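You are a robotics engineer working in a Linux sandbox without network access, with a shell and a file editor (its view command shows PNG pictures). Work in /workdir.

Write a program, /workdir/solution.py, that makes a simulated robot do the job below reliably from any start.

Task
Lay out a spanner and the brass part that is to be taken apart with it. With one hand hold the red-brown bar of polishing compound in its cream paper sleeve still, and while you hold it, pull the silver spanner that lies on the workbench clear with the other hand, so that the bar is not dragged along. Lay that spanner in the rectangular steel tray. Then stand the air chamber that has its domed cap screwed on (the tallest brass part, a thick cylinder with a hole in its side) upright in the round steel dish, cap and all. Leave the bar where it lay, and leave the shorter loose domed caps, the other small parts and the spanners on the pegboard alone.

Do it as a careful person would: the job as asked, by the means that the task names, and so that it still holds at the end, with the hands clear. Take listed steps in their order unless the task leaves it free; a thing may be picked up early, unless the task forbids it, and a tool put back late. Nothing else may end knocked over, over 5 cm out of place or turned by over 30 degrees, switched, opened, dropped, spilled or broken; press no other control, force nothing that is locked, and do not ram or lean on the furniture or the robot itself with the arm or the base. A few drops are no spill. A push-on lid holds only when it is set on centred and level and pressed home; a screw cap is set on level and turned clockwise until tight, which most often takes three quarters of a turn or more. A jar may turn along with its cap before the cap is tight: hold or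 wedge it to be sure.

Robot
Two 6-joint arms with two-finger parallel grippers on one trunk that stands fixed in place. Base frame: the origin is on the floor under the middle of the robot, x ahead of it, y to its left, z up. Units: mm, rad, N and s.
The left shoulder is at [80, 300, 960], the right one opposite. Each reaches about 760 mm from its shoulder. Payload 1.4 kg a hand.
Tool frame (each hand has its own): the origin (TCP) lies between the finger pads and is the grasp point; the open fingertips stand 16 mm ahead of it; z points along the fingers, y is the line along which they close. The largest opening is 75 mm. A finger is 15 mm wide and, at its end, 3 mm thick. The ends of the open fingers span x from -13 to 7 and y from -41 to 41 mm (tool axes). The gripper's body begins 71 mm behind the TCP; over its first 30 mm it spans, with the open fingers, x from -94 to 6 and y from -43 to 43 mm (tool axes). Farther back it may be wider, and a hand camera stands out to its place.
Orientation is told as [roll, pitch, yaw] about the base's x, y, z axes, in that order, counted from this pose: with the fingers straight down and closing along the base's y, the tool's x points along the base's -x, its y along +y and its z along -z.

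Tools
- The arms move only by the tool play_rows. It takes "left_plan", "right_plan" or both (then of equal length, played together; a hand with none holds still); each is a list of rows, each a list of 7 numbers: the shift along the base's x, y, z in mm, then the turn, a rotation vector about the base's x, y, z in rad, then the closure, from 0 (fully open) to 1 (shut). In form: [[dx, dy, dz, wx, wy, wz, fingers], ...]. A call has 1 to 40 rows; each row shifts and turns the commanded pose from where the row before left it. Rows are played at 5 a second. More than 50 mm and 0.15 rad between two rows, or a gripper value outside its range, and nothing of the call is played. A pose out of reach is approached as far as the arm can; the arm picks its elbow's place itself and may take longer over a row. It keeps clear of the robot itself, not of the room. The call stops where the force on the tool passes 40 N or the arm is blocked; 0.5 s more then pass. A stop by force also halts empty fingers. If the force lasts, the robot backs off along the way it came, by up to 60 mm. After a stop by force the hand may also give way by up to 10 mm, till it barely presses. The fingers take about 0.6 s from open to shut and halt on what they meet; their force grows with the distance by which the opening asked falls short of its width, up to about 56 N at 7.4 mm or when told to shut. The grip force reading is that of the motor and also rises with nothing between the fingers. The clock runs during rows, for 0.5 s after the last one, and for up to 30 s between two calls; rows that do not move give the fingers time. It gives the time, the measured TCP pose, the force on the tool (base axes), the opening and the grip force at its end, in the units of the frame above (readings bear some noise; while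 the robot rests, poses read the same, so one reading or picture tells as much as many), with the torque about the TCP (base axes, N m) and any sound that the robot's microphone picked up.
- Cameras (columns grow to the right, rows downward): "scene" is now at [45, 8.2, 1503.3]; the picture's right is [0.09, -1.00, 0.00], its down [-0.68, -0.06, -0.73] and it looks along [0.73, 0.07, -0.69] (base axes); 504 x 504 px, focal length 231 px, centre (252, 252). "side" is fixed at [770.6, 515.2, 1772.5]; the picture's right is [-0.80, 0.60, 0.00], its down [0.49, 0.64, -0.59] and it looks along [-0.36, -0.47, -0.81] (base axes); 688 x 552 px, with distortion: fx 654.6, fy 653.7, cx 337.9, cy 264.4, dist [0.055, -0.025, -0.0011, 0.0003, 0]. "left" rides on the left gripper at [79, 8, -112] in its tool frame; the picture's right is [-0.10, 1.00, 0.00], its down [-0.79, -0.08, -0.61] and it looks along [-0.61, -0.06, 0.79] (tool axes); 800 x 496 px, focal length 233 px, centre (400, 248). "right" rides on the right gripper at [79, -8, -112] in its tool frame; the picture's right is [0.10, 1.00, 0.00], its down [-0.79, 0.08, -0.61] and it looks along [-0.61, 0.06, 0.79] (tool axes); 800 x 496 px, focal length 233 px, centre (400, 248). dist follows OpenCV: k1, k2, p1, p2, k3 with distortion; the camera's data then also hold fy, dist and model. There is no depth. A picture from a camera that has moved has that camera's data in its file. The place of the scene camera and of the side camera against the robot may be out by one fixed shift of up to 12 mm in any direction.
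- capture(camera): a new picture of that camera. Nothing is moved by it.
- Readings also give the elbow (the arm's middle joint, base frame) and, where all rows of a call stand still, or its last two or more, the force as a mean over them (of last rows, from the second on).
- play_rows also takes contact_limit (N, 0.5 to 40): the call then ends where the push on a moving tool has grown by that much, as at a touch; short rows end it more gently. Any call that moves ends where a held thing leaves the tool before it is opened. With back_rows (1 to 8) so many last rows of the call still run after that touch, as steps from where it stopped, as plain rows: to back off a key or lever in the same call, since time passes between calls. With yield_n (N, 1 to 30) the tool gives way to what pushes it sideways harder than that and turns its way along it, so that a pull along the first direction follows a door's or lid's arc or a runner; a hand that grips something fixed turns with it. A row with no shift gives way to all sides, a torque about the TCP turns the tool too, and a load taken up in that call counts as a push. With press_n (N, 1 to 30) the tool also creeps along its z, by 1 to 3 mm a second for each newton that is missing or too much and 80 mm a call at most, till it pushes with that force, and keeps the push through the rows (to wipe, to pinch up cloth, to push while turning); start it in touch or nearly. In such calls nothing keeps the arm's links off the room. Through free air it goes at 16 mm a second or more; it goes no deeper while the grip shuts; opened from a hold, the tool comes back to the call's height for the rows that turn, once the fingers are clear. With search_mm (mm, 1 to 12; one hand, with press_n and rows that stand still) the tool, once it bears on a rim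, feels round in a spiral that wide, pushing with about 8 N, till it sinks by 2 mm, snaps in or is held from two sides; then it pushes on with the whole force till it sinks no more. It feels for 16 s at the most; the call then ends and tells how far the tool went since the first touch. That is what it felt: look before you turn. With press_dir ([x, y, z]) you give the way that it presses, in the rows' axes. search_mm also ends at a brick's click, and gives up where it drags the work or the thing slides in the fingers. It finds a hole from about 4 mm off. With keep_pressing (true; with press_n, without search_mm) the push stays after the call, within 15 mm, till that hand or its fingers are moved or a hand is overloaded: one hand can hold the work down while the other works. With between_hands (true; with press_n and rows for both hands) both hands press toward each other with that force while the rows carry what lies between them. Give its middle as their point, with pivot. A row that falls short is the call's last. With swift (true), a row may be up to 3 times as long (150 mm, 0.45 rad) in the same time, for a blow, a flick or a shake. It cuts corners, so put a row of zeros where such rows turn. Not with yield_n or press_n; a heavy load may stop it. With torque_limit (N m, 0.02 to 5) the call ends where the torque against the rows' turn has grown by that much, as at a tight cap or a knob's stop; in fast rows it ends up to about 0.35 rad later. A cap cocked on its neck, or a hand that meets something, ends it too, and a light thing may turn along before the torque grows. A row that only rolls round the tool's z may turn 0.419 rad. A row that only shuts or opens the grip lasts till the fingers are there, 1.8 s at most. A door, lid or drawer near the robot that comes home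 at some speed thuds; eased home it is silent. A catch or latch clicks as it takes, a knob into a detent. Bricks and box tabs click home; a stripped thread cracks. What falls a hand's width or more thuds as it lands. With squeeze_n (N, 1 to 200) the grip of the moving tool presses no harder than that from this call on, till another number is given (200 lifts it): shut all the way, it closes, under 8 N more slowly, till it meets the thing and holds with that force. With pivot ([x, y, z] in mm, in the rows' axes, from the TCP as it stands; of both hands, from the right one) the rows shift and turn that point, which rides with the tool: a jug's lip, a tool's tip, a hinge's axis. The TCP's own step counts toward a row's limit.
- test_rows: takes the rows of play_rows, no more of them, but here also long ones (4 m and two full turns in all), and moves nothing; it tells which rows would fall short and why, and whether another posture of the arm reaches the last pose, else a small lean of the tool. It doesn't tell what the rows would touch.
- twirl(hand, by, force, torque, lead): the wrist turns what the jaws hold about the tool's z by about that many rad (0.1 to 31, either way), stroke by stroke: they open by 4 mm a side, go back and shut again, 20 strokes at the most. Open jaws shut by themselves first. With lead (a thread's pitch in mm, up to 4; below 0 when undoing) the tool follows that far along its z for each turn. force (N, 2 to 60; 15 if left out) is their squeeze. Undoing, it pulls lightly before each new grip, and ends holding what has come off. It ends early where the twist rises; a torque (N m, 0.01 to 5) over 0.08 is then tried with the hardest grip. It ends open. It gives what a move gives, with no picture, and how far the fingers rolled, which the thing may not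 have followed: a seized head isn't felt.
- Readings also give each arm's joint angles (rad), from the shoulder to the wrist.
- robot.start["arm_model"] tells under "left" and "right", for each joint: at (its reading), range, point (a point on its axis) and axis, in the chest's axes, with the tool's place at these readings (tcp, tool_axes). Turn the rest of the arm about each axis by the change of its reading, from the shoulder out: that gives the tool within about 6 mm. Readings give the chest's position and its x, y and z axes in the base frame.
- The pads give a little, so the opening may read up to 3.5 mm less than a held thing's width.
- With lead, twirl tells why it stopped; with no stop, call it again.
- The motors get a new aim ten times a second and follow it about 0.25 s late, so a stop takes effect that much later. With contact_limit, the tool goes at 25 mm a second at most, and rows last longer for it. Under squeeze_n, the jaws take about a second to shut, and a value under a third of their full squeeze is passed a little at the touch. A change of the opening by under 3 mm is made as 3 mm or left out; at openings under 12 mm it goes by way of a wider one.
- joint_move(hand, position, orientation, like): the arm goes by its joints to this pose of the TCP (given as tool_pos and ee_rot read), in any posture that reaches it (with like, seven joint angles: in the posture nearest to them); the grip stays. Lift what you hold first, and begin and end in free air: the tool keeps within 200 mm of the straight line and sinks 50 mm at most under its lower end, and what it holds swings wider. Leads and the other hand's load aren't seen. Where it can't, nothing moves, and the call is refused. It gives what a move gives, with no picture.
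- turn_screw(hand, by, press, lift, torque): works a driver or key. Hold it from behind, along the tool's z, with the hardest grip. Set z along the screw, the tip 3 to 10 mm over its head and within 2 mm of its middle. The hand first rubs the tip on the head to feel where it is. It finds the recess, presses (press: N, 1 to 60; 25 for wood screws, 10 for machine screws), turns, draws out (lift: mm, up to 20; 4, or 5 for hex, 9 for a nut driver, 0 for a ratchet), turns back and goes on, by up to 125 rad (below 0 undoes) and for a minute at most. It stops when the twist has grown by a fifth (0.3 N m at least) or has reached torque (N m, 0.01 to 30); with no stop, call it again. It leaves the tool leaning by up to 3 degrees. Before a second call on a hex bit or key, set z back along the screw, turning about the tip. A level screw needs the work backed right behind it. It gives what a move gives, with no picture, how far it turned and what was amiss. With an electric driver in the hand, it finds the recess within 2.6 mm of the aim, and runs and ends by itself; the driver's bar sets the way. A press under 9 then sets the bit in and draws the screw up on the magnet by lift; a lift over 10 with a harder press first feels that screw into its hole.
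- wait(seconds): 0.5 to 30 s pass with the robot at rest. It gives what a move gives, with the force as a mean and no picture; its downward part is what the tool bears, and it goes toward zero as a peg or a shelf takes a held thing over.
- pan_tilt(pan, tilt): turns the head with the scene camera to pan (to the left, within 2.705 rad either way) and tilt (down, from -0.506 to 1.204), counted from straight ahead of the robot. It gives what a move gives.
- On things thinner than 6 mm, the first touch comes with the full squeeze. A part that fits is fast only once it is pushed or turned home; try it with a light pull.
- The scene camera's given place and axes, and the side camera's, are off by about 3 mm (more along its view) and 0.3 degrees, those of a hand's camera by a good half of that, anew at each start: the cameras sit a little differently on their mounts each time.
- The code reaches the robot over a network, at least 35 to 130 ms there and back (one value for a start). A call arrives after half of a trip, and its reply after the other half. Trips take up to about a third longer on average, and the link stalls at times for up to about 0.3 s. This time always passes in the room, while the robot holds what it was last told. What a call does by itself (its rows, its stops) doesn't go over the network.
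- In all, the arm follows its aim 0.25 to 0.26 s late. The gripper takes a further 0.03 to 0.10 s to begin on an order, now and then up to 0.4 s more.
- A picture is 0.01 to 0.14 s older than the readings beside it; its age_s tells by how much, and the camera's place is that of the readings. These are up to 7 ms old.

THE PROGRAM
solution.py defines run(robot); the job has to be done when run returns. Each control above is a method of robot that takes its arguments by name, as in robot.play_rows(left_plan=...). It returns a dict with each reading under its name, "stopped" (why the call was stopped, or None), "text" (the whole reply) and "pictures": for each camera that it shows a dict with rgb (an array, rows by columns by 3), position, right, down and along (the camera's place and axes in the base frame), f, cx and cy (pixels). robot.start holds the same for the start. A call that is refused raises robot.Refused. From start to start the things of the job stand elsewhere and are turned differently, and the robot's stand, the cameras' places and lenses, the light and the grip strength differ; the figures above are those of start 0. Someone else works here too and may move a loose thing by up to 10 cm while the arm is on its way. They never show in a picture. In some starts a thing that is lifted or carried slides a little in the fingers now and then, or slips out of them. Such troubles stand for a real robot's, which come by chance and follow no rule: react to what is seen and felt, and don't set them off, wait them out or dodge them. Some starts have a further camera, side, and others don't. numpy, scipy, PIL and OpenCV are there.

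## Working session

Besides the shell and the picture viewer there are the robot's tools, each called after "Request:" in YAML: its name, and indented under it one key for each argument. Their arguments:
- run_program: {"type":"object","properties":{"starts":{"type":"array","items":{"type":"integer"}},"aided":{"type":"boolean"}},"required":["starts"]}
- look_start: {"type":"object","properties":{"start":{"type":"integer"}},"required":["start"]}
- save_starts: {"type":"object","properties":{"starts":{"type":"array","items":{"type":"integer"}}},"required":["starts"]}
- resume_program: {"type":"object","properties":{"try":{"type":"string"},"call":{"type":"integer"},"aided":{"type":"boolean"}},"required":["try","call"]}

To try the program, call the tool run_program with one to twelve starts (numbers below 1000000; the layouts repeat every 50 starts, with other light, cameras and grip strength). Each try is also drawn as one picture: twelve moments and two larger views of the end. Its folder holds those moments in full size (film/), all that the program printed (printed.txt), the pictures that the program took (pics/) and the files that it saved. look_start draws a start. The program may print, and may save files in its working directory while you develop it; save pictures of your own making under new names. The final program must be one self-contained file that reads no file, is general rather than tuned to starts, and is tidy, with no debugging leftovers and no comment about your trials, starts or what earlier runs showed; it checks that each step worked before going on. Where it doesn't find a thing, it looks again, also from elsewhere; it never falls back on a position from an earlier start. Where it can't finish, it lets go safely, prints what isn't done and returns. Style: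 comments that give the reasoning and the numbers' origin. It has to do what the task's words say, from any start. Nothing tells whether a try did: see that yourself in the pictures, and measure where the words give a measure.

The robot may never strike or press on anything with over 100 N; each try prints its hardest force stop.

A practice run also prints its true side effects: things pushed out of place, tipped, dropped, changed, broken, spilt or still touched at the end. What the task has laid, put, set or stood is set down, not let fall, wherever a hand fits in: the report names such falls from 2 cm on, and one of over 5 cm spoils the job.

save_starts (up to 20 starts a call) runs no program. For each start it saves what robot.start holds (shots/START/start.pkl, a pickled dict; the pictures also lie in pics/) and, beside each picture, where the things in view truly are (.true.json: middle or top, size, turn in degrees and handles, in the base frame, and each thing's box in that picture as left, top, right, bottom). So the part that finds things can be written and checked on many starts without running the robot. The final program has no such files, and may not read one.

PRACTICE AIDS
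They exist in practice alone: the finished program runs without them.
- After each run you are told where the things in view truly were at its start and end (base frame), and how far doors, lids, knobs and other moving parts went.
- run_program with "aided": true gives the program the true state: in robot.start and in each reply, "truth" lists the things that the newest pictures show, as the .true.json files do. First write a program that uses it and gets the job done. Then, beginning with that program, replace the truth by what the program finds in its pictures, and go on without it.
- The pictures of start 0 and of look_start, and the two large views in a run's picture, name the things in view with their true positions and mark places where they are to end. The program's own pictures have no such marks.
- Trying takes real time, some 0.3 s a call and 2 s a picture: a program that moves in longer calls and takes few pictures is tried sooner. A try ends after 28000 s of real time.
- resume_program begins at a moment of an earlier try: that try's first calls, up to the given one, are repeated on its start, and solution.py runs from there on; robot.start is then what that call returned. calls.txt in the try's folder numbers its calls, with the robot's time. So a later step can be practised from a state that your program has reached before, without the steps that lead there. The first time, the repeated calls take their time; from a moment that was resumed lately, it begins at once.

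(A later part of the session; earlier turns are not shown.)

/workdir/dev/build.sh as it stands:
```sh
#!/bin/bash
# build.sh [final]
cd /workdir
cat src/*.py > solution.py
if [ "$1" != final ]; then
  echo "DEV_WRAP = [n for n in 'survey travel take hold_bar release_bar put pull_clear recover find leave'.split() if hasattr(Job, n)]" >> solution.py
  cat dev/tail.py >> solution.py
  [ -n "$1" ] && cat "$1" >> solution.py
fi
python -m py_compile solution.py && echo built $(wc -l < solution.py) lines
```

```bash
cd /workdir; cat src/f_job.py
```

```text
# ---------------------------------------------------------------- the job

# From the lookouts, each of these scores lies between a thing's own and that of look-alikes.
SURE = {"bar": 0.3, "spanner": 0.27, "tray": 0.3, "dish": 0.2, "chamber": 0.13}
FAINT = 0.22        # close up, a thing's edges fit by 0.35 or more, and those of others by chance
TRIES = 12
# How far a held thing commonly sits from where it was aimed at: along its length, along the
# closing line, square to both, and askew about that last direction (rad).
SEAT_PLAY = {"spanner": np.array([10, 3, 1.5, 0.05]), "chamber": np.array([10, 2, 7, 0.02])}


def lies_at(name, T, rest):
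    """Whether a thing at T is down on what bears it at the pose rest, and stands as it should.
    Heights are known to about 5 mm, while a rim would keep it up by 18 at least."""
    rise = apply(T, SHAPES[name].solid) - apply(rest, SHAPES[name].solid)
    return (rise[:, 2].max() < 10 and dot(T[2, :3], rest[2, :3]) > np.cos(0.2)
            and np.hypot(*(place(T) - place(rest))[:2]) < 30)


class Job:
    def __init__(self, robot):
        self.robot = robot
        self.arms = [Arm(robot, hand) for hand in HANDS]
        self.room = Room(self.arms)
        self.things = self.room.things
        self.first_view = self.bench = None
        self.holder = None          # the arm that is holding the bar
        self.pulled = False         # whether the spanner has been pulled clear
        self.lost = set(SHAPES)     # what has to be found before the job can go on
        self.touched = set()        # what the fingers have been at, and may have upset
        self.placed = set()         # what has been set down in its home, not let fall into it

    # ------------------------------------------------------------ seeing

    def capture(self, camera):
        return View(self.robot.capture(camera=camera)["pictures"][camera])

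    def hide_arms(self, view, own=None):
        for arm in self.arms:
            parts = [carried(arm.tcp, part) for part in hand_parts(arm.opening)]
            parts = parts[:3] if arm is own else parts + arm.posture(arm.joints(arm.tcp))[1]
            for spheres in parts:
                view.hide(spheres)

    def hide_nearer(self, view, name):
        """Leave out the parts of other things that may cover the named one, such as a rim."""
        distances = {other: np.linalg.norm(self.room.solid(other) - place(view.camera), axis=1)
                     for other in self.things}
        for other in set(distances) - {name}:
            nearer = distances[other] < np.percentile(distances[name], 10)
            for sphere in swollen(self.room.solid(other)[nearer], 6):
                view.hide(sphere[None])

    def head_view(self):
        view = self.capture("scene")
        self.hide_arms(view)
        view.compare_with(self.first_view)
        self.bench.learn_ground(view)
        return view

    def hand_view(self, arm):
        """A picture by the hand's camera, which also shows where the hand and its load are."""
        view = self.capture(arm.hand)
        mount = np.linalg.inv(arm.read) @ view.camera
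        view.camera = arm.tcp @ mount
        if arm.load:
            self.measure_seat(arm, view)
            view.hide(swollen(self.room.solid(arm.load), 0))
        self.hide_arms(view, arm)
        # A right match correlates by 0.45 to 0.9. Without one, the last correction stands.
        for guess in (np.zeros(6), None) if arm.spin.any() else (None,):
            fix, match = self.bench.register(view, place(arm.tcp), guess)
            if match > 0.4:
                arm.is_truly_at(moved(arm.tcp, fix[:3], fix[3:]))
            view.camera = arm.tcp @ mount
            if match > 0.4:
                break
        self.bench.learn_ground(view)
        return view

    def measure_seat(self, arm, view):
        """Find how the load sits in the fingers, where it may have slid or swung."""
        # The fingers cover the spanner's far end, but the chamber shows well against them.
        for part in hand_parts(arm.opening)[2 * (arm.load == "chamber"):3]:
            view.hide(carried(arm.tcp, part))
        self.hide_nearer(view, arm.load)
        shape, pinch, play = SHAPES[arm.load], GRIPS[arm.load].pinch, SEAT_PLAY[arm.load]
        along = axes(arm.first_seat) @ shape.lengthwise
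        directions = np.array([along, EY, np.cross(along, EY)])
        last_along = axes(arm.seat) @ shape.lengthwise
        last_swing = np.arctan2(np.cross(along, last_along)[1], dot(along, last_along))

        def seats(rows):
            turned = pose(pinch, about(EY, rows[:, 4]) @ about(directions[2], rows[:, 3]))
            return turned @ pose(rows[:, :3] @ directions - pinch) @ arm.first_seat

        def merit(rows, slack):
            # A swing toward the camera barely shows, so it is believed only on good evidence.
            # Seen end on, a shape would fit any one sharp edge, so swings end at 0.55 rad.
            doubt = (0.02 * abs(rows[:, :4] / play).sum(1) + (abs(rows[:, 4]) > 0.55)
                     + np.minimum(abs(rows[:, 4] - last_swing) / 2, 0.1))
            return likeness(shape, [view], arm.tcp @ seats(rows), slack) - doubt

        # Glints run along both things and make false peaks, so several are climbed.
        slides = np.transpose(combinations(np.arange(-36, 37, 2), [0], [0], [0],
                                           np.linspace(-0.51, 0.51, 35)))
        peaks = []
        for deep, askew in ((0, 0), (1, 0), (-1, 0), (2, 0), (-2, 0), (0, 1.5), (0, -1.5)):
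            rows = slides + np.r_[(0, 0, deep, askew) * play, 0]
            peaks.append(climb(merit, rows[merit(rows, 1.5).argmax()],
                               np.diag([1.5, 1, 1.5, 0.025, 0.025]), (1.5, 0.8, 0.3)))
        seat = seats(np.array(peaks))[merit(np.array(peaks), 0.3).argmax()]
        if likeness(shape, [view], (arm.tcp @ seat)[None], 0.3)[0] > FAINT:
            arm.seat = seat

    def may_be_anywhere(self, name):
        """What the fingers have been at may have been dropped or upset."""
        return name in self.touched and name in HOMES

    def search_for(self, name, views, about_there, reach):
        shape = shape_at(name, about_there)
        if self.may_be_anywhere(name):
            shape = shape.lying_on(self.room.relief(name))
        return search(shape, views, about_there, reach)

    def look(self, arm, name):
        """Find the named thing anew from close by. It is a setback if it isn't where it was."""
        view, before = self.hand_view(arm), self.things[name]
        shape = shape_at(name, before)
        self.hide_nearer(view, name)
        if sample(view.free, view.project(apply(before, shape.points))).mean() < 0.4:
            return

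        def credit(sighting):
            # Close up, steel mirrors the dark gripper, so colours count for less than edges.
            return sighting.edges + sighting.score / 2

        # Someone may have moved the thing by 100 mm. Rims look too much like a fallen chamber for
        # that to be sought so far.
        reach = (15, 15) if shape is FALLEN else (100, 100)
        found = polish(shape, [view], before, doubt=0.005)
        rival = max(self.search_for(name, [view], before, reach), key=credit)
        if credit(rival) > 1.2 * credit(found):
            found = rival
        if found.edges < FAINT:
            self.lost.add(name)
            raise Setback(f"the {name} isn't where it was")
        self.things[name] = found.pose
        shift, spin = apart(before, found.pose)
        if shift > 20 or spin > 0.2:
            raise Setback(f"the {name} has moved")

    def spot(self, name, views):
        """Note where the views show the named thing, if they do."""
        def credit(sighting):
            off = {other: apart(T, sighting.pose)[0] for other, T in self.things.items()}
            # The tray could pass for the dish, but their middles can't be closer than 130 mm.
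            if name == "dish" and off.get("tray", np.inf) < 100:
                return 0
            # The known place has the benefit of the doubt, and only the fingers send things far.
            shift = off.get(name, 0)
            return sighting.score * (1.15 if shift < 8 and name in off else
                                     1 if shift < 130 or self.may_be_anywhere(name) else 0.6)

        middle, before = pose((530, 0, BENCH)), self.things.get(name)
        ways_up = middle @ WAYS_UP.get(name in self.touched and name, [pose()])
        found = [] if before is None else [polish(shape_at(name, before), views, before)]
        for first in range(len(views) if name in self.lost else 1):
            for way_up in ways_up:
                found += self.search_for(name, views[first:] + views[:first], way_up, (220, 600))
            # A bare pass is accepted only once every view has had its say.
            best = max(found, key=credit)
            if credit(best) > SURE[name] * (1 if first == len(views) - 1 else 1.5):
                self.things[name] = best.pose
                self.lost.discard(name)
                return

    def find(self, views=()):
        """Find all things anew from the lookouts, and look from further in and further out while
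        one is lost. An arm that holds something stays where it is."""
        views = list(views)
        in_hand = {arm.load for arm in self.arms} | {self.holder and "bar"}
        self.lost -= in_hand
        sought = [name for name in SHAPES if name not in in_hand | (self.placed - self.lost)]
        for distance in (300, 140, 480):
            lookers = [arm for arm in self.arms if arm is not self.holder]
            for arm in lookers:
                if not arm.load:
                    self.travel(arm, self.lookout(arm, distance))
            views = (views or [self.head_view()]) + [self.hand_view(arm) for arm in lookers]
            for name in sought:
                self.spot(name, views)
            sought = [name for name in sought if name in self.lost]
            if not sought:
                return views
        raise NoRoom(f"the {sought[0]} is nowhere to be seen")

    def survey(self):
        """Map the bench with the arms out of the way, and find all that is on it."""
        for arm in self.arms:
            # The hands may start as low as the bench top, just before its edge.
            arm.line_to(moved(arm.tcp, (1015 - place(arm.tcp)[2]) * UP), 40)
            aside = pose((190, 570 * arm.side, 1040), leaning(65 * arm.side, 12))
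            arm.follow(arm.posture(np.linspace(*arm.joints(np.array([arm.tcp, aside])), 300))[0], 40)
        self.robot.pan_tilt(pan=0, tilt=0.45)
        self.first_view = self.capture("scene")
        self.bench = BenchMap(self.first_view)
        views = self.find([self.first_view])
        known = [self.room.solid(name) for name in SHAPES]
        self.room.clutter = cKDTree(self.bench.clutter(views, known))
        self.room.front_edge = np.percentile(self.bench.cells[self.bench.bare][:, 0], 0.5)

    def is_home(self, name):
        return name in self.placed and lies_at(name, self.things[name], self.room.rests(name)[0])

    # ------------------------------------------------------------ moving

    @staticmethod
    def lookout(arm, distance=300):
        """High enough to be clear of everything; the camera then sees most of the bench."""
        return pose((430, distance * arm.side, 1100), leaning(0, 28))

    def travel(self, arm, goal):
        shift, spin = apart(arm.tcp, goal)
        if shift > 20 or spin > 0.1:
            arm.follow(self.room.path(arm, goal), 22 if arm.load else 32)

    # ------------------------------------------------------------ handling

    def take(self, arm, name, grip):
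        grips = GRIPS[name]

        def target():
            return self.things[name] @ grips.poses[grip]

        self.room.tried.append(target())
        arm.set_fingers(self.room.opening(name))
        self.travel(arm, backed_off(target(), grips.stand_off))
        self.look(arm, name)
        way = way_out(target())
        arm.align(target(), way, 6)
        self.touched.add(name)
        if arm.descend(target(), way, 24) > 34:
            raise Setback(f"something is in the way to the {name}")
        self.look(arm, name)
        arm.align(target(), way, 3)
        # The low things need the fingertips right down on what they lie on, which is felt for.
        if arm.descend(target(), way, 0 if name == "chamber" else -12) > 8:
            raise Setback(f"the fingers don't get down to the {name}")
        if (grips.poses[grip] != grips.held[grip]).any():
            # Another 7 N or so keep them there while they swivel it.
            arm.play(np.tile(np.r_[-6 * way, 0, 0, 0], (3, 1)))
        self.placed.discard(name)
        arm.set_fingers(0, grips.squeeze)
        if not grips.widths[0] < arm.opening < grips.widths[1]:
            raise Setback(f"the fingers missed the {name}")
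        if name in HOMES:
            # The fingers centre the thing between them, but not in their own plane.
            miss = place(np.linalg.inv(target()) @ arm.tcp) * (1, 0, 1)
            arm.load = name
            arm.seat = arm.first_seat = moved(np.linalg.inv(grips.held[grip]), -miss)

    def let_go(self, arm, name):
        arm.load = None
        arm.set_fingers(max(self.room.opening(name), arm.opening))
        arm.withdraw(way_out(arm.tcp), GRIPS[name].stand_off)

    def get_clear(self, arm, name):
        """Lower any load until something bears it, and open and raise a hand that is low down."""
        if arm.load:
            arm.descend(moved(arm.tcp, -300 * UP), UP, 0)
        if arm.load or place(arm.tcp)[2] < BENCH + 110:
            self.let_go(arm, arm.load or name)

    def hold_bar(self):
        holder, grip = self.room.share_out()
        self.take(holder, "bar", grip)
        self.holder = holder

    def bar_is_held(self):
        if self.holder:
            self.holder.note(self.robot.wait(seconds=0.5))
        return self.holder and self.holder.opening > GRIPS["bar"].widths[0]

    def release_bar(self):
        if self.holder:
            holder, self.holder = self.holder, None
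            self.let_go(holder, "bar")
            self.travel(holder, self.lookout(holder))

    def pull_clear(self, arm):
        """Draw the spanner away from the bar with the fingertips just off the bench."""
        if not self.bar_is_held():
            self.let_go(arm, "spanner")
            raise Setback("the bar is no longer held")
        arm.withdraw(UP, 12)
        arm.line_to(self.room.pull_goal(arm), 12)

    def lift(self, arm):
        """Raise the load to the height at which it is carried, just over the rims."""
        arm.withdraw(UP, GRIPS[arm.load].lift - SHAPES[arm.load].underside(arm.tcp @ arm.seat))

    def fetch(self, name):
        """Take the thing up with the arm that suits best, which is returned."""
        bar_needed = name == "spanner" and not self.pulled
        if bar_needed and not self.holder:
            self.hold_bar()
        # Even once the spanner is clear, the bar is kept hold of unless that hand does far better.
        costs = {arm: self.room.bringing(arm, name, arm is self.holder) + 3 * (arm is self.holder)
                 for arm in self.arms if not (bar_needed and arm is self.holder)}
        arm = min(costs, key=lambda a: costs[a].min())
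        if np.isinf(costs[arm].min()):
            raise NoRoom(f"there is no grip that would bring the {name} to the {HOMES[name]}")
        if arm is self.holder:
            self.release_bar()
        self.take(arm, name, costs[arm].argmin())
        if bar_needed:
            self.pull_clear(arm)
        self.lift(arm)
        return arm

    def put(self, arm):
        """Set the load down in its home or, if this grip can't, where it can be taken anew."""
        name = arm.load
        grips, home, rests = GRIPS[name], HOMES[name], RESTS[name]
        self.pulled = True
        self.hand_view(arm)
        grip = np.linalg.inv(arm.seat)
        costs = self.room.strain(arm, name, self.things[home] @ rests @ grip)
        if np.isinf(costs.min()):
            home, (rests, onward) = None, self.room.waysides(name)
            costs = (self.room.strain(arm, name, rests @ grip) + onward
                     + np.linalg.norm(place(rests) - place(arm.tcp), axis=1) / 100)
        if np.isinf(costs.min(initial=np.inf)):
            raise NoRoom(f"there is no room to set the {name} down")

        def rest():
            return self.things.get(home, pose()) @ rests[costs.argmin()]

        def target():
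            return rest() @ np.linalg.inv(arm.seat)

        self.room.tried.append(target())
        self.travel(arm, moved(target(), (grips.lift + 5) * UP))
        for tolerance, until in ((4, grips.lift - 15), (1.5, -15)):
            if home:
                self.look(arm, home)
            else:
                self.hand_view(arm)
            arm.align(target(), UP, tolerance)
            left = arm.descend(target(), UP, until)
        self.hand_view(arm)
        if left < until + 2 or not lies_at(name, arm.tcp @ arm.seat, rest()):
            raise Setback(f"the {name} has not come to rest")
        # Taking the push off first keeps the opening fingers from dragging the tray.
        arm.play([np.r_[8 * UP, 0, 0, 0]])
        self.things[name] = moved(rest(), (place(arm.tcp @ arm.seat) - place(rest())) * (1, 1, 0))
        if home:
            self.placed.add(name)
        self.let_go(arm, name)
        self.look(arm, name)
        self.travel(arm, self.lookout(arm))

    # ------------------------------------------------------------ the course of the job

    def recover(self, name, setback):
        """Get the hands clear of the bench, and take stock anew."""
        no_room, crowded = isinstance(setback, NoRoom), isinstance(setback, Crowded)
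        for arm in self.arms:
            # A grip for which no room is found even with the fingers at their narrowest is given up.
            if arm.load and not (no_room and self.room.narrowing > 24):
                self.lift(arm)
            elif arm is not self.holder:
                self.get_clear(arm, name)
        self.room.berth = max(self.room.berth + 8 * crowded - 4 * no_room, 15)
        self.room.narrowing += 12 * no_room
        if no_room or (crowded and self.pulled) or not self.bar_is_held():
            self.release_bar()
        self.lost.add(name)
        self.find()

    def bring_home(self, name):
        setback, self.room.narrowing = None, 0
        for _ in range(TRIES):
            try:
                if setback:
                    self.recover(name, setback)
                    setback = None
                if not self.is_home(name):
                    self.put(next((a for a in self.arms if a.load), None) or self.fetch(name))
                if self.is_home(name):
                    self.release_bar()
                    return
            except Setback as trouble:
                print(f"Trying again: {trouble}.")
                setback = trouble.with_traceback(None)      # the traceback would pin its pictures
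        raise GiveUp(setback or f"the {name} doesn't stay as it is put")

    def leave(self):
        """Let go of whatever is still held, once something bears it, and get the hands clear."""
        regardless = suppress(Setback, self.robot.Refused)
        for arm in self.arms:
            with regardless:
                self.get_clear(arm, "bar")
            with regardless:
                # A stop on the way down means that the load is borne, too.
                if arm.load:
                    self.let_go(arm, arm.load)
            with regardless:
                self.travel(arm, self.lookout(arm))


def run(robot):
    job = Job(robot)
    try:
        job.survey()
        job.bring_home("spanner")
        with suppress(Setback):
            job.find()
        job.bring_home("chamber")
        print("Done: the spanner lies in the tray and the chamber stands in the dish.")
    except (Setback, GiveUp, robot.Refused) as reason:
        job.leave()
        undone = [f"the {name} is not in the {home}"
                  for name, home in HOMES.items() if not job.is_home(name)]
        print(f"Not done, as {reason}: {' and '.join(undone)}.")
```

```bash
cd /workdir; cat dev/tail.py; cat dev/x_drop_common.py; cat dev/lg.sh dev/sum.sh
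```

```text
# ======================= dev only =======================
import pickle as _pk, time as _tm, traceback as _tb, sys as _sys
np.set_printoptions(precision=1, suppress=True, linewidth=200)
_LOG = open('log.txt', 'w', buffering=1); _CALLS = []; _N = [0]; _T0 = _tm.time()
def dbg(*a): _LOG.write(' '.join(map(str, a))+'\n')
_NAMES = {'bar':'bar of polishing compound','spanner':'13 mm spanner','tray':'steel parts tray','dish':'steel parts dish','chamber':'air chamber'}
class _Rec:
    def __init__(s, r): s.r = r; s.start = r.start; s.Refused = r.Refused; _CALLS.append(('start', {}, r.start)); s.truth = {}
    def __getattr__(s, n):
        f = getattr(s.r, n)
        def g(**k):
            r = f(**k); _CALLS.append((n, k, r))
            for t in r.get('truth') or []: s.truth[t['name']] = t
            if n == 'play_rows':
                h = 'left' if 'left_plan' in k else 'right'; rows = np.array(k[h+'_plan'])
                ex = {a: b for a, b in r.items() if 'hand' in a}
                dbg('   #%d %s n%d d%s %s-> %s F%s op%.1f g%.0f %s %s' % (len(_CALLS)-1, h[0], len(rows), rows[:, :3].sum(0), {a: b for a, b in k.items() if 'plan' not in a} or '', np.array(r[h+'_tool_pos']), np.array(r[h+'_force']), r[h+'_opening'], r[h+'_grasp_force'], r['stopped'] or '', ex or ''))
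            return r
        return g
def _wrap(cls, name, after=None):
    f = getattr(cls, name)
    def g(self, *a, **k):
        d = ' '.join(getattr(x, 'hand', None) or (str(place(x)) if isinstance(x, np.ndarray) and x.shape == (4, 4) else str(x)[:20]) for x in a)
        if not after: dbg('%4.0fs' % (_tm.time()-_T0), name, d)
        r = f(self, *a, **k)
        if after: after(self, a, r)
        return r
    setattr(cls, name, g)
_VIEWS = []; _M = [0]
def _true(name):
    t = _JOB[0].truth.get(_NAMES.get(name))
    return 'true %s y%.0f t%.0f' % (np.array(t['centre']), t['yaw'], t['tilt']) if t else ''
def _show(name, T):
    a = T[:3, 0] if SHAPES[name].period else T[:3, 2]
    return '%s %s y%.0f t%.0f' % (name, place(T), np.degrees(np.arctan2(a[1], a[0])), np.degrees(np.arccos(np.clip(T[2, 2], -1, 1))))
def _after_reg(b, a, r): _M[0] = r[1]
_wrap(BenchMap, 'register', _after_reg)
def _after_view(job, a, v):
    arm = a[0]; v.n = len(_CALLS)-1; v.held = (arm.load, arm.tcp @ arm.seat) if arm.load else None; v.tcp = arm.tcp; _VIEWS.append(v); v.found = []
    while len(_VIEWS) > 2: _draw(_VIEWS.pop(0))
    s = ''
    if arm.load:
        d = step_to(arm.first_seat, arm.seat)
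        s = ' load %s sc %.2f slip %s %.0f %s' % (_show(*v.held), _SS[0], d[:3], np.degrees(d[4]), _true(arm.load))
    dbg('  view #%d %s m%.2f %s %s' % (v.n, arm.hand[0], _M[0], arm.shift, np.degrees(arm.spin)) + s)
_wrap(Job, 'hand_view', _after_view)
_SS = [0]; _ms = Job.measure_seat
def _ms2(job, arm, view):
    _ms(job, arm, view); _SS[0] = likeness(SHAPES[arm.load], [view], (arm.tcp @ arm.seat)[None], .3)[0]
Job.measure_seat = _ms2
_look = Job.look
def _look2(job, arm, name):
    try: _look(job, arm, name)
    finally:
        v = _VIEWS[-1]; T = job.things[name]; v.found.append((SHAPES[name], T)); S = shape_at(name, T)
        dbg('  look %s edge %.2f col %.2f free %.2f' % (_show(name, T), likeness(S, [v], T[None], .25)[0], colour_fit(S, [v], T[None])[0], sample(v.free, v.project(apply(T, S.points))).mean()), _true(name))
Job.look = _look2
_spot = Job.spot
def _spot2(job, name, views):
    old = job.things.get(name); _spot(job, name, views); r = job.things.get(name) is not old
    if name in job.things:
        S = shape_at(name, job.things[name])
        T = job.things[name]; e = likeness(S, views, T[None], .25)[0]
        dbg('  %s %s edge %.2f score %.2f' % ('found' if r else 'MISSING', _show(name, T), e, e*colour_fit(S, views, T[None])[0]), _true(name))
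        for v in views:
            if hasattr(v, 'found') and r: v.found.append((S, T))
    else: dbg('  MISSING', name)
    return r
Job.spot = _spot2
_wrap(Arm, 'descend', lambda j, a, r: dbg('  descended to %+.1f (until %d), off line %.1f' % (r, a[2], apart(j.tcp, moved(a[0], r*a[1]))[0])))
_take = Job.take
def _take2(job, arm, name, i):
    G = GRIPS[name].poses[i]; e = Rotation.from_matrix(axes(G)@DOWN).as_euler('ZXY', degrees=True)
    dbg('  grip u%.0f z%.0f yaw%.0f tilt%.0f pitch%.0f' % ((G@[-3, 0, 12, 1])[0], G[2, 3], e[0], e[1], -e[2]))
    _take(job, arm, name, i); dbg('  gripped %.1f' % arm.opening)
Job.take = _take2
for _n in DEV_WRAP: _wrap(Job, _n)
_GAP = {}; _J = [None, None]; _init = Job.__init__
def _init2(job, robot): _init(job, robot); _J[0] = job
Job.__init__ = _init2
_take3 = Job.take
def _take4(job, arm, name, i): arm.target = name; _take3(job, arm, name, i)
Job.take = _take4
def _after_play(arm, a, r):
    job = _J[0]; S = arm.spheres(arm.joints(arm.tcp), arm.opening)
    g = {n: gap_to_points(S, cKDTree(job.room.solid(n))) for n in job.things if n != getattr(arm, 'target', None)}
    g['clutter'] = gap_to_points(S, job.room.clutter) + 8; g['arm'] = job.room.gap_to_arm(S, job.room.other(arm)) + job.room.berth - 25
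    for k, x in g.items():
        if x < _GAP.get(k, (99,))[0]: _GAP[k] = (float(x), len(_CALLS)-1)
_wrap(Arm, 'play', _after_play)
import builtins as _bi
_print = _bi.print
def print(*a): _print(*a); dbg('!!', *a)
_JOB = [None]; _run = run
def _draw(v):
    im = np.clip(np.exp(v.log)-8, 0, 255).astype(np.uint8)
    im[cv2.morphologyEx(np.uint8(v.free), cv2.MORPH_GRADIENT, disc(1)) > 0] = (0, 0, 255)
    for shape, T in v.found + ([(SHAPES[v.held[0]], v.held[1])] if v.held else []):
        P, _, f = shape.contour(T[None], place(v.camera), 1)
        for u in v.project(P[0][f[0]])+.5:
            if 0 <= u[0] < im.shape[1] and 0 <= u[1] < im.shape[0]: im[int(u[1]), int(u[0])] = (255, 0, 255)
    cv2.putText(im, '#%d' % v.n, (5, 25), 0, .8, (255, 255, 0), 2)
    cv2.imwrite('v%03d.png' % v.n, np.ascontiguousarray(im[..., ::-1]))
    _DONE.append(dict(n=v.n, camera=v.camera, free=np.uint8(v.free), tcp=v.tcp, held=v.held, found=[T for _, T in v.found]))
_DONE = []
def run(robot):
    _JOB[0] = _Rec(robot)
    try: _run(_JOB[0])
    except Exception:
        dbg(_tb.format_exc()[-700:]); _print(_tb.format_exc()[-200:])
    for v in _VIEWS: _draw(v)
    _pk.dump(_CALLS, open('calls.pkl', 'wb'))
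    _pk.dump(_DONE, open('views.pkl', 'wb'))
    import resource
    dbg('done %.0fs %dMB' % (_tm.time()-_T0, resource.getrusage(0).ru_maxrss/1000), 'gaps', {k: (round(g), n) for k, (g, n) in _GAP.items() if g < 10})
_RNG = np.random.default_rng(); _DROPS = [0]; _ARMED = [False]
_play0 = Arm.play
def _play1(arm, steps, closures=None, **o):
    if _ARMED[0] and arm.load == DROP_WHAT and closures is None and len(steps) >= 3:
        _ARMED[0] = False; _DROPS[0] += 1
        k = max(int(_RNG.uniform(*DROP_SHARE)*len(steps)), 1); steps = np.pad(steps, ((0, 3), (0, 0)))[:k+2]
        dbg('  DROP at row', k); load, arm.load = arm.load, None
        _play0(arm, steps, [1]*k+[1-(arm.opening+14)/75]*2); arm.load = load
        return _play0(arm, np.zeros((5, 6)), [1]*5)
    _play0(arm, steps, closures, **o)
Arm.play = _play1
_put0 = Job.put
def _put1(job, arm):
    _ARMED[0] = arm.load == DROP_WHAT and _DROPS[0] < DROP_COUNT; _put0(job, arm)
Job.put = _put1
#!/bin/bash
# lg.sh RUNDIR : condensed log
grep -v '^   #' /workdir/runs/$1*/log.txt | cut -c1-${2:-190}
#!/bin/bash
# sum.sh RUN : only the notable lines
for d in /workdir/runs/$1*; do echo "== ${d##*/}"; grep -h '^!!\|  grip \|Traceback\|Error\|^done\|stopped' $d/log.txt | cut -c1-120 | tr '\n' '|' | sed 's/  */ /g; s/Done: the spanner lies in the tray and the chamber stands in the dish/OK/'; echo; done
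```

```bash
cd /workdir; cut -c1-220 runs/021_start172/log.txt | head -150
```

```text
   0s survey 
   #1 l n5 d[  0.    0.  130.5] -> [ 304.6  299.6 1012.2] F[-1.   0.3 -1.7] op75.0 g0  
   #2 l n9 d[-114.6  270.4   27.8] -> [ 189.9  567.7 1042.3] F[-1.8 -6.4 -4.5] op75.0 g0  
   #3 r n5 d[  0.   0. 131.] -> [ 301.6 -298.  1013.9] F[-3.4 -0.3 -2.6] op75.0 g0  
   #4 r n9 d[-111.6 -272.    26.1] -> [ 188.  -566.8 1043.7] F[0.4 0.7 1. ] op75.0 g0  
  10s find [<<run_path>.View ob
  10s travel left [ 430.  300. 1100.]
   #7 l n13 d[ 240.1 -267.7   57.7] -> [ 428.5  303.4 1097.6] F[-3.2 -0.1 -4. ] op75.0 g0  
  12s travel right [ 430. -300. 1100.]
   #8 r n13 d[242.  266.8  56.3] -> [ 432.2 -302.2 1098.6] F[-5.2 -0.7 -6. ] op75.0 g0  
  view #9 l m0.86 [-1.6  2.6  7.8] [ 0.7 -1.1  0.1]
  view #10 r m0.81 [ 0.3 -1.6  7.8] [-0.8 -4.   3.1]
  found bar [454.6 107.2 880. ] y-95 t0 edge 0.71 score 0.64 true [451. 106. 893.] y-95 t0
  found spanner [647.  -94.5 880. ] y174 t0 edge 0.53 score 0.45 true [642. -95. 884.] y174 t1
  found tray [ 476.6 -402.6  880. ] y8 t0 edge 0.62 score 0.62 true [ 475. -404.  891.] y-172 t0
  found dish [548.6 299.1 880. ] y0 t0 edge 0.52 score 0.40 true [543. 296. 901.] y-145 t0
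  found chamber [604.5 140.9 880. ] y0 t0 edge 0.44 score 0.32 true [600. 140. 901.] y-90 t0
  46s find 
  46s travel left [ 430.  300. 1100.]
  46s travel right [ 430. -300. 1100.]
  view #12 l m0.85 [-1.7  2.4  7.8] [ 0.7 -1.1  0.1]
  view #13 r m0.81 [ 0.4 -1.7  7.8] [-0.8 -4.   3.1]
  found bar [454.8 107.2 880. ] y-95 t0 edge 0.71 score 0.62 true [451. 106. 893.] y-95 t0
  found spanner [647.  -94.5 880. ] y174 t0 edge 0.53 score 0.46 true [642. -95. 884.] y174 t1
  found tray [ 480.2 -402.4  880. ] y8 t0 edge 0.58 score 0.58 true [ 475. -404.  891.] y-172 t0
  found dish [548.6 299.1 880. ] y0 t0 edge 0.52 score 0.40 true [543. 296. 901.] y-145 t0
  found chamber [604.6 140.7 880. ] y0 t0 edge 0.44 score 0.32 true [600. 140. 901.] y-90 t0
  78s take left chamber 656
  grip u6 z27 yaw-30 tilt0 pitch40
   #14 l n6 d[0. 0. 0.] {'squeeze_n': 200}-> [ 428.4  303.3 1097.7] F[-2.2 -0.2 -2.7] op60.2 g0  
  83s travel left [575.3 157.6 992. ]
   #15 l n8 d[ 148.6 -148.1 -113.5] -> [579.1 158.2 990.3] F[ 1.2 -0.3  1.3] op60.2 g0  
  view #16 l m0.73 [0.4 4.3 5.6] [ 0.9 -0.7  0.3]
  look chamber [605.  141.2 880. ] y0 t0 edge 0.53 col 0.50 free 1.00 true [600. 140. 901.] y-90 t0
   #17 l n2 d[-3.8 -3.1 -0.7] -> [577.1 154.8 986.1] F[ 2.7 -0.6  0.8] op60.2 g0  
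   #18 l n4 d[  4.3  -4.5 -19.1] -> [580.5 150.4 974.5] F[-6.4  1.8 -1. ] op60.2 g0  
   #19 l n4 d[  4.6  -2.3 -19.4] -> [584.5 148.3 953.2] F[-3.5  1.9  0.6] op60.2 g0  
   #20 l n4 d[  7.   -3.9 -18.4] -> [593.1 142.3 937.8] F[0.4 0.2 1.5] op60.2 g0  
   #21 l n3 d[  1.7   0.2 -13.4] -> [594.7 141.9 925.7] F[-0.5  0.4  0.8] op60.2 g0  
  descended to +25.2 (until 24), off line 0.9
  view #22 l m0.61 [0.5 4.9 4.8] [ 0.9 -0.9  0.2]
  look chamber [605.4 142.4 880. ] y0 t0 edge 0.57 col 0.35 free 1.00 true [600. 140. 901.] y-90 t0
   #23 l n3 d[  3.8  -0.7 -11.6] -> [596.7 141.4 909.9] F[-4.6  1.  -0.2] op60.2 g0  
   #24 l n2 d[ 4.3 -1.7 -3.7] -> [600.2 139.7 905.5] F[-5.6  0.7  1. ] op60.2 g0  
   #25 l n2 d[ 2.  -0.6 -2.8] -> [603.7 138.7 902.3] F[-0.7 -0.2  1.2] op60.2 g0  
  descended to -0.9 (until 0), off line 1.4
   #26 l n14 d[0. 0. 0.] {'squeeze_n': 25}-> [604.2 138.7 902.3] F[-5.1  1.6  0.1] op29.7 g22  
  gripped 29.7
   #27 l n6 d[ 0.   0.  55.1] -> [599.6 140.2 943.9] F[-2.8  1.5 -3.1] op29.7 g22  
   #28 l n3 d[ 4.6 -1.5 13.5] -> [603.4 139.  951.5] F[ 4.2 -0.5 -0.6] op29.7 g22  
 106s put left
  view #29 l m0.73 [0.4 3.9 4. ] [ 0.9 -0.7  0.2] load chamber [603.4 142.9 929.4] y-30 t0 sc 0.45 slip [ 0.2 -0.1 -1.5] -0 true [599. 140. 949.] y-90 t1
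 108s travel left [548.6 299.3 980. ]
  DROP at row 9
   #30 l n11 d[-52.1 146.8  23.4] -> [557.7 280.6 985.7] F[ 6.7 -1.3  2.2] op43.7 g0  
   #31 l n5 d[0. 0. 0.] -> [556.8 281.3 986.1] F[-1.   0.6 -2. ] op0.0 g0  
!! Trying again: the chamber has slipped out.
 118s recover chamber the chamber has slip
 118s release_bar 
 118s find 
 118s travel left [ 430.  300. 1100.]
   #32 l n6 d[-127.2   14.8  109.9] -> [ 432.7  296.5 1099.3] F[ 6.3 -0.7  4.1] op0.0 g0  
 120s travel right [ 430. -300. 1100.]
  view #34 l m0.84 [-0.9  1.   7.9] [ 0.8 -1.1 -0. ]
  view #35 r m0.82 [ 0.5 -1.6  7.9] [-0.8 -4.   3.1]
  found bar [455.  107.3 880. ] y-95 t0 edge 0.71 score 0.63 true [451. 106. 893.] y-95 t0
  found spanner [647.  -94.1 880. ] y174 t0 edge 0.53 score 0.46 true [642. -95. 884.] y174 t1
  found tray [ 480.4 -402.3  880. ] y8 t0 edge 0.57 score 0.57 true [ 475. -404.  891.] y-172 t0
  found dish [549.  298.6 880. ] y0 t0 edge 0.49 score 0.26 true [543. 296. 901.] y-145 t0
  found chamber [594.6 304.3 909. ] y146 t90 edge 0.35 score 0.20 true [570. 316. 909.] y-122 t90
 224s take left chamber 1054
  grip u5 z37 yaw180 tilt0 pitch-40
   #36 l n12 d[0. 0. 0.] {'squeeze_n': 200}-> [ 432.7  296.2 1099.3] F[ 2.3 -0.1  1.3] op47.9 g0  
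 247s travel left [532.  346.  991.4]
   #37 l n6 d[ 100.2   48.8 -115.9] -> [527.6 347.5 991. ] F[0.8 0.3 2.5] op47.9 g0  
  view #38 l m0.68 [-1.5  5.4  5.5] [ 0.8 -1.1  0.2]
  look chamber [595.2 304.5 909. ] y149 t90 edge 0.42 col 0.86 free 0.73 true [570. 316. 909.] y-122 t90
   #39 l n2 d[ 1.5 -5.8  2. ] -> [529.6 342.8 991.5] F[-0.6  0.6  2.2] op47.9 g0  
   #40 l n4 d[  7.5  -7.3 -17.3] -> [538.  334.2 973.5] F[-0.2  1.3  1.3] op47.9 g0  
   #41 l n4 d[  6.8  -3.4 -18.5] -> [544.5 330.8 957. ] F[-0.6  0.9  1.3] op47.9 g0  
   #42 l n4 d[  6.8  -4.  -18.4] -> [552.2 329.  938.6] F[-1.4  1.5  1.2] op47.9 g0  
   #43 l n3 d[  4.1  -5.2 -12.5] -> [556.1 322.6 926.3] F[-0.6  0.4  1.5] op47.9 g0  
  descended to +24.0 (until 24), off line 1.2
  view #44 l m0.59 [0.6 4.9 5. ] [ 0.9 -1.1  1.3]
  look chamber [595.2 304.5 909. ] y149 t90 edge 0.13 col 0.00 free 0.27 true [570. 316. 909.] y-122 t90
   #45 l n3 d[  2.6  -1.1 -11.2] -> [558.4 322.3 913.5] F[-6.9 -1.2  1.5] op47.9 g0  
   #46 l n2 d[ 2.6 -2.1 -4.1] -> [559.8 320.1 908.4] F[-2.2  0.6  0.9] op47.9 g0  
   #47 l n2 d[ 3.  -1.1 -3.6] -> [562.9 317.7 906. ] F[-1.7  0.2  1. ] op47.9 g0  
  descended to +0.8 (until 0), off line 1.6
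   #48 l n11 d[0. 0. 0.] {'squeeze_n': 25}-> [563.6 318.2 905.9] F[-4.  -1.1  1.5] op30.0 g24  
  gripped 30.0
   #49 l n5 d[ 0.   0.  41.1] -> [559.  317.3 924.2] F[-0.2 -0.5 -4.1] op30.0 g24  
   #50 l n3 d[ 4.6  0.9 22.8] -> [568.1 320.  956. ] F[-2.7 -1.7 -0.6] op10.1 g0 stopped in row 3 (left hand): the held thing left the tool; the commanded pose is now the measured one {'stopped in row 3 (left hand)': 'th
!! Trying again: the chamber has slipped out.
 276s recover chamber the chamber has slip
   #51 l n10 d[0. 0. 0.] {'squeeze_n': 200}-> [568.  319.2 956.2] F[0.9 0.6 0.2] op47.9 g0  
   #52 l n9 d[-34.   18.9  81.2] -> [ 534.2  337.  1027.8] F[ 0.2 -2.2 -2.4] op47.9 g0  
   #53 l n2 d[-0.2  1.1  9.6] -> [ 534.1  338.4 1037.6] F[ 1.6 -2.3 -1.9] op47.9 g0  
 282s release_bar 
 282s find 
 282s travel left [ 430.  300. 1100.]
   #54 l n6 d[-104.7  -43.3   57.4] -> [ 430.7  296.9 1098.7] F[-0.1  1.3 -2.2] op47.9 g0  
 284s travel right [ 430. -300. 1100.]
  view #56 l m0.84 [-1.2  3.   7.7] [ 0.7 -1.1  0.1]
  view #57 r m0.82 [ 0.6 -1.4  7.9] [-0.8 -4.   3.1]
  found bar [454.8 107.3 880. ] y-95 t0 edge 0.71 score 0.62 true [451. 106. 893.] y-95 t0
  found spanner [646.9 -94.5 880. ] y174 t0 edge 0.53 score 0.46 true [642. -95. 884.] y174 t1
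  found tray [ 480.2 -402.4  880. ] y9 t0 edge 0.63 score 0.63 true [ 475. -404.  891.] y-172 t0
  found dish [549.5 299.  880. ] y0 t0 edge 0.48 score 0.29 true [543. 296. 901.] y-145 t0
  found chamber [599.1 298.6 909. ] y142 t90 edge 0.35 score 0.26 true [573. 309. 909.] y-123 t90
 309s take left chamber 3808
  grip u1 z73 yaw165 tilt0 pitch-50
   #58 l n4 d[0. 0. 0.] {'squeeze_n': 200}-> [ 430.7  296.8 1098.7] F[ 1.   1.3 -1.7] op47.9 g0  
 322s travel left [503.  344.9 996.9]
   #59 l n6 d[  73.5   45.1 -109.5] -> [502.5 341.7 993.1] F[6.2 0.7 2.4] op47.9 g0  
  view #60 l m0.58 [-2.9  0.1  7.8] [ 1.1 -1.   1. ]
  look chamber [598.9 295.1 909. ] y149 t90 edge 0.41 col 0.79 free 0.87 true [573. 309. 909.] y-123 t90
   #61 l n3 d[ -2.5 -10.9  -1.5] -> [500.6 330.6 990.1] F[2.4 1.5 1. ] op47.9 g0  
   #62 l n4 d[  7.9  -1.9 -18.5] -> [507.5 328.6 981.1] F[-0.6  0.8  1.6] op47.9 g0  
   #63 l n4 d[  5.7   0.4 -19.4] -> [513.  329.3 959.9] F[ 2.2 -0.2  1.6] op47.9 g0  
   #64 l n4 d[  9.3   0.4 -17.7] -> [523.2 330.2 944.2] F[-0.8  0.5  2. ] op47.9 g0  
   #65 l n3 d[  5.1  -0.1 -14.8] -> [527.7 330.3 927.1] F[-1.4  0.1  0.1] op47.9 g0  
  descended to +22.2 (until 24), off line 1.5
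  view #66 l m0.63 [-1.5  5.6  6.9] [ 0.7 -1.   0.4]
  look chamber [603.7 295.9 909. ] y148 t90 edge 0.55 col 0.82 free 0.71 true [573. 309. 909.] y-123 t90
   #67 l n2 d[ 4.3 -2.6  1.9] -> [529.6 328.5 924.8] F[-4.5 -0.7 -0.2] op47.9 g0  
   #68 l n2 d[ 3.7 -1.1  1.7] -> [531.7 328.1 926.1] F[-4.8 -0.1  0. ] op47.9 g0  
   #69 l n3 d[ 6.8 -0.7 -8.2] -> [537.3 325.8 918.7] F[-4.3  0.   0.3] op47.9 g0  
   #70 l n2 d[ 3.1  1.7 -4.9] -> [541.3 326.5 913.3] F[-4.2  0.1  0.2] op47.9 g0  
   #71 l n2 d[ 1.6  1.2 -4.8] -> [547.5 328.  915.8] F[-0.6  0.2  2.3] op47.9 g0  
  descended to +4.6 (until 0), off line 7.3
   #72 l n11 d[0. 0. 0.] {'squeeze_n': 25}-> [549.7 327.6 916.9] F[ 0.3 -0.8  3.7] op27.2 g21  
  gripped 27.2
   #73 l n5 d[ 0.   0.  39.8] -> [539.4 326.8 930.5] F[ 0.4  0.3 -3.8] op27.2 g21  
   #74 l n4 d[10.3  0.8 26.2] -> [550.1 328.  956.2] F[ 1.8  0.8 -2.4] op27.2 g21  
 353s put left
  view #75 l m0.68 [-0.6  6.5  5.3] [ 0.6 -1.   0.1] load chamber [597.4 308.3 948.7] y148 t89 sc 0.59 slip [10.1 -0.1 -7.8] 2 true [580. 313. 947.] y-123 t90
 355s travel left [ 543.2  288.1 1008.6]
   #76 l n18 d[ -6.3 -46.4  47.2] -> [ 549.1  281.7 1016.8] F[-3.8  2.2 -1.9] op27.2 g21  
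  view #77 l m0.66 [ 0.9 -0.4  7.8] [ 0.2 -1.2 -0.2] load chamber [556.8 291.9 959.6] y62 t4 sc 0.64 slip [ 6.8 -1.7  2.1] 2 true [553. 288. 983.] y129 t5
  look dish [547.2 301.2 880. ] y0 t0 edge 0.46 col 0.98 free 0.41 true [543. 296. 901.] y-145 t0
   #78 l n2 d[-9.1  3.7  0. ] -> [ 540.1  284.9 1005.2] F[ 0.8  0.3 -2.3] op27.2 g21  
   #79 l n3 d[ -2.4   1.4 -15.2] -> [538.3 286.3 990.8] F[ 4.3 -1.7  0.2] op26.9 g23  
  descended to +40.8 (until 40), off line 0.6
  view #80 l m0.71 [ 0.5 -1.3  5.8] [ 0.4 -1.2 -0.2] load chamber [548.6 302.4 932.4] y-121 t2 sc 0.62 slip [ 7.8 -1.5  4.1] 4 true [544. 296. 957.] y128 t3
  look dish [547.4 301.1 880. ] y0 t0 edge 0.53 col 0.50 free 0.45 true [543. 296. 901.] y-145 t0
   #81 l n2 d[0.  0.7 0. ] -> [537.2 287.3 991.5] F[ 0.3 -0.3 -2.8] op26.9 g23  
   #82 l n2 d[ 0.9 -0.1  0. ] -> [537.9 286.  990.9] F[-0.7 -0.7 -3.9] op26.9 g23  
   #83 l n3 d[  0.4   1.2 -18.9] -> [539.2 287.  981.1] F[ 0.8 -1.2  0.2] op26.9 g23  
   #84 l n3 d[ -0.9   0.2 -14. ] -> [538.3 287.1 974.8] F[-0.1 -0.6  0. ] op26.9 g23  
```

```bash
cd /workdir; dev/build.sh
```

```text
built 1775 lines
```

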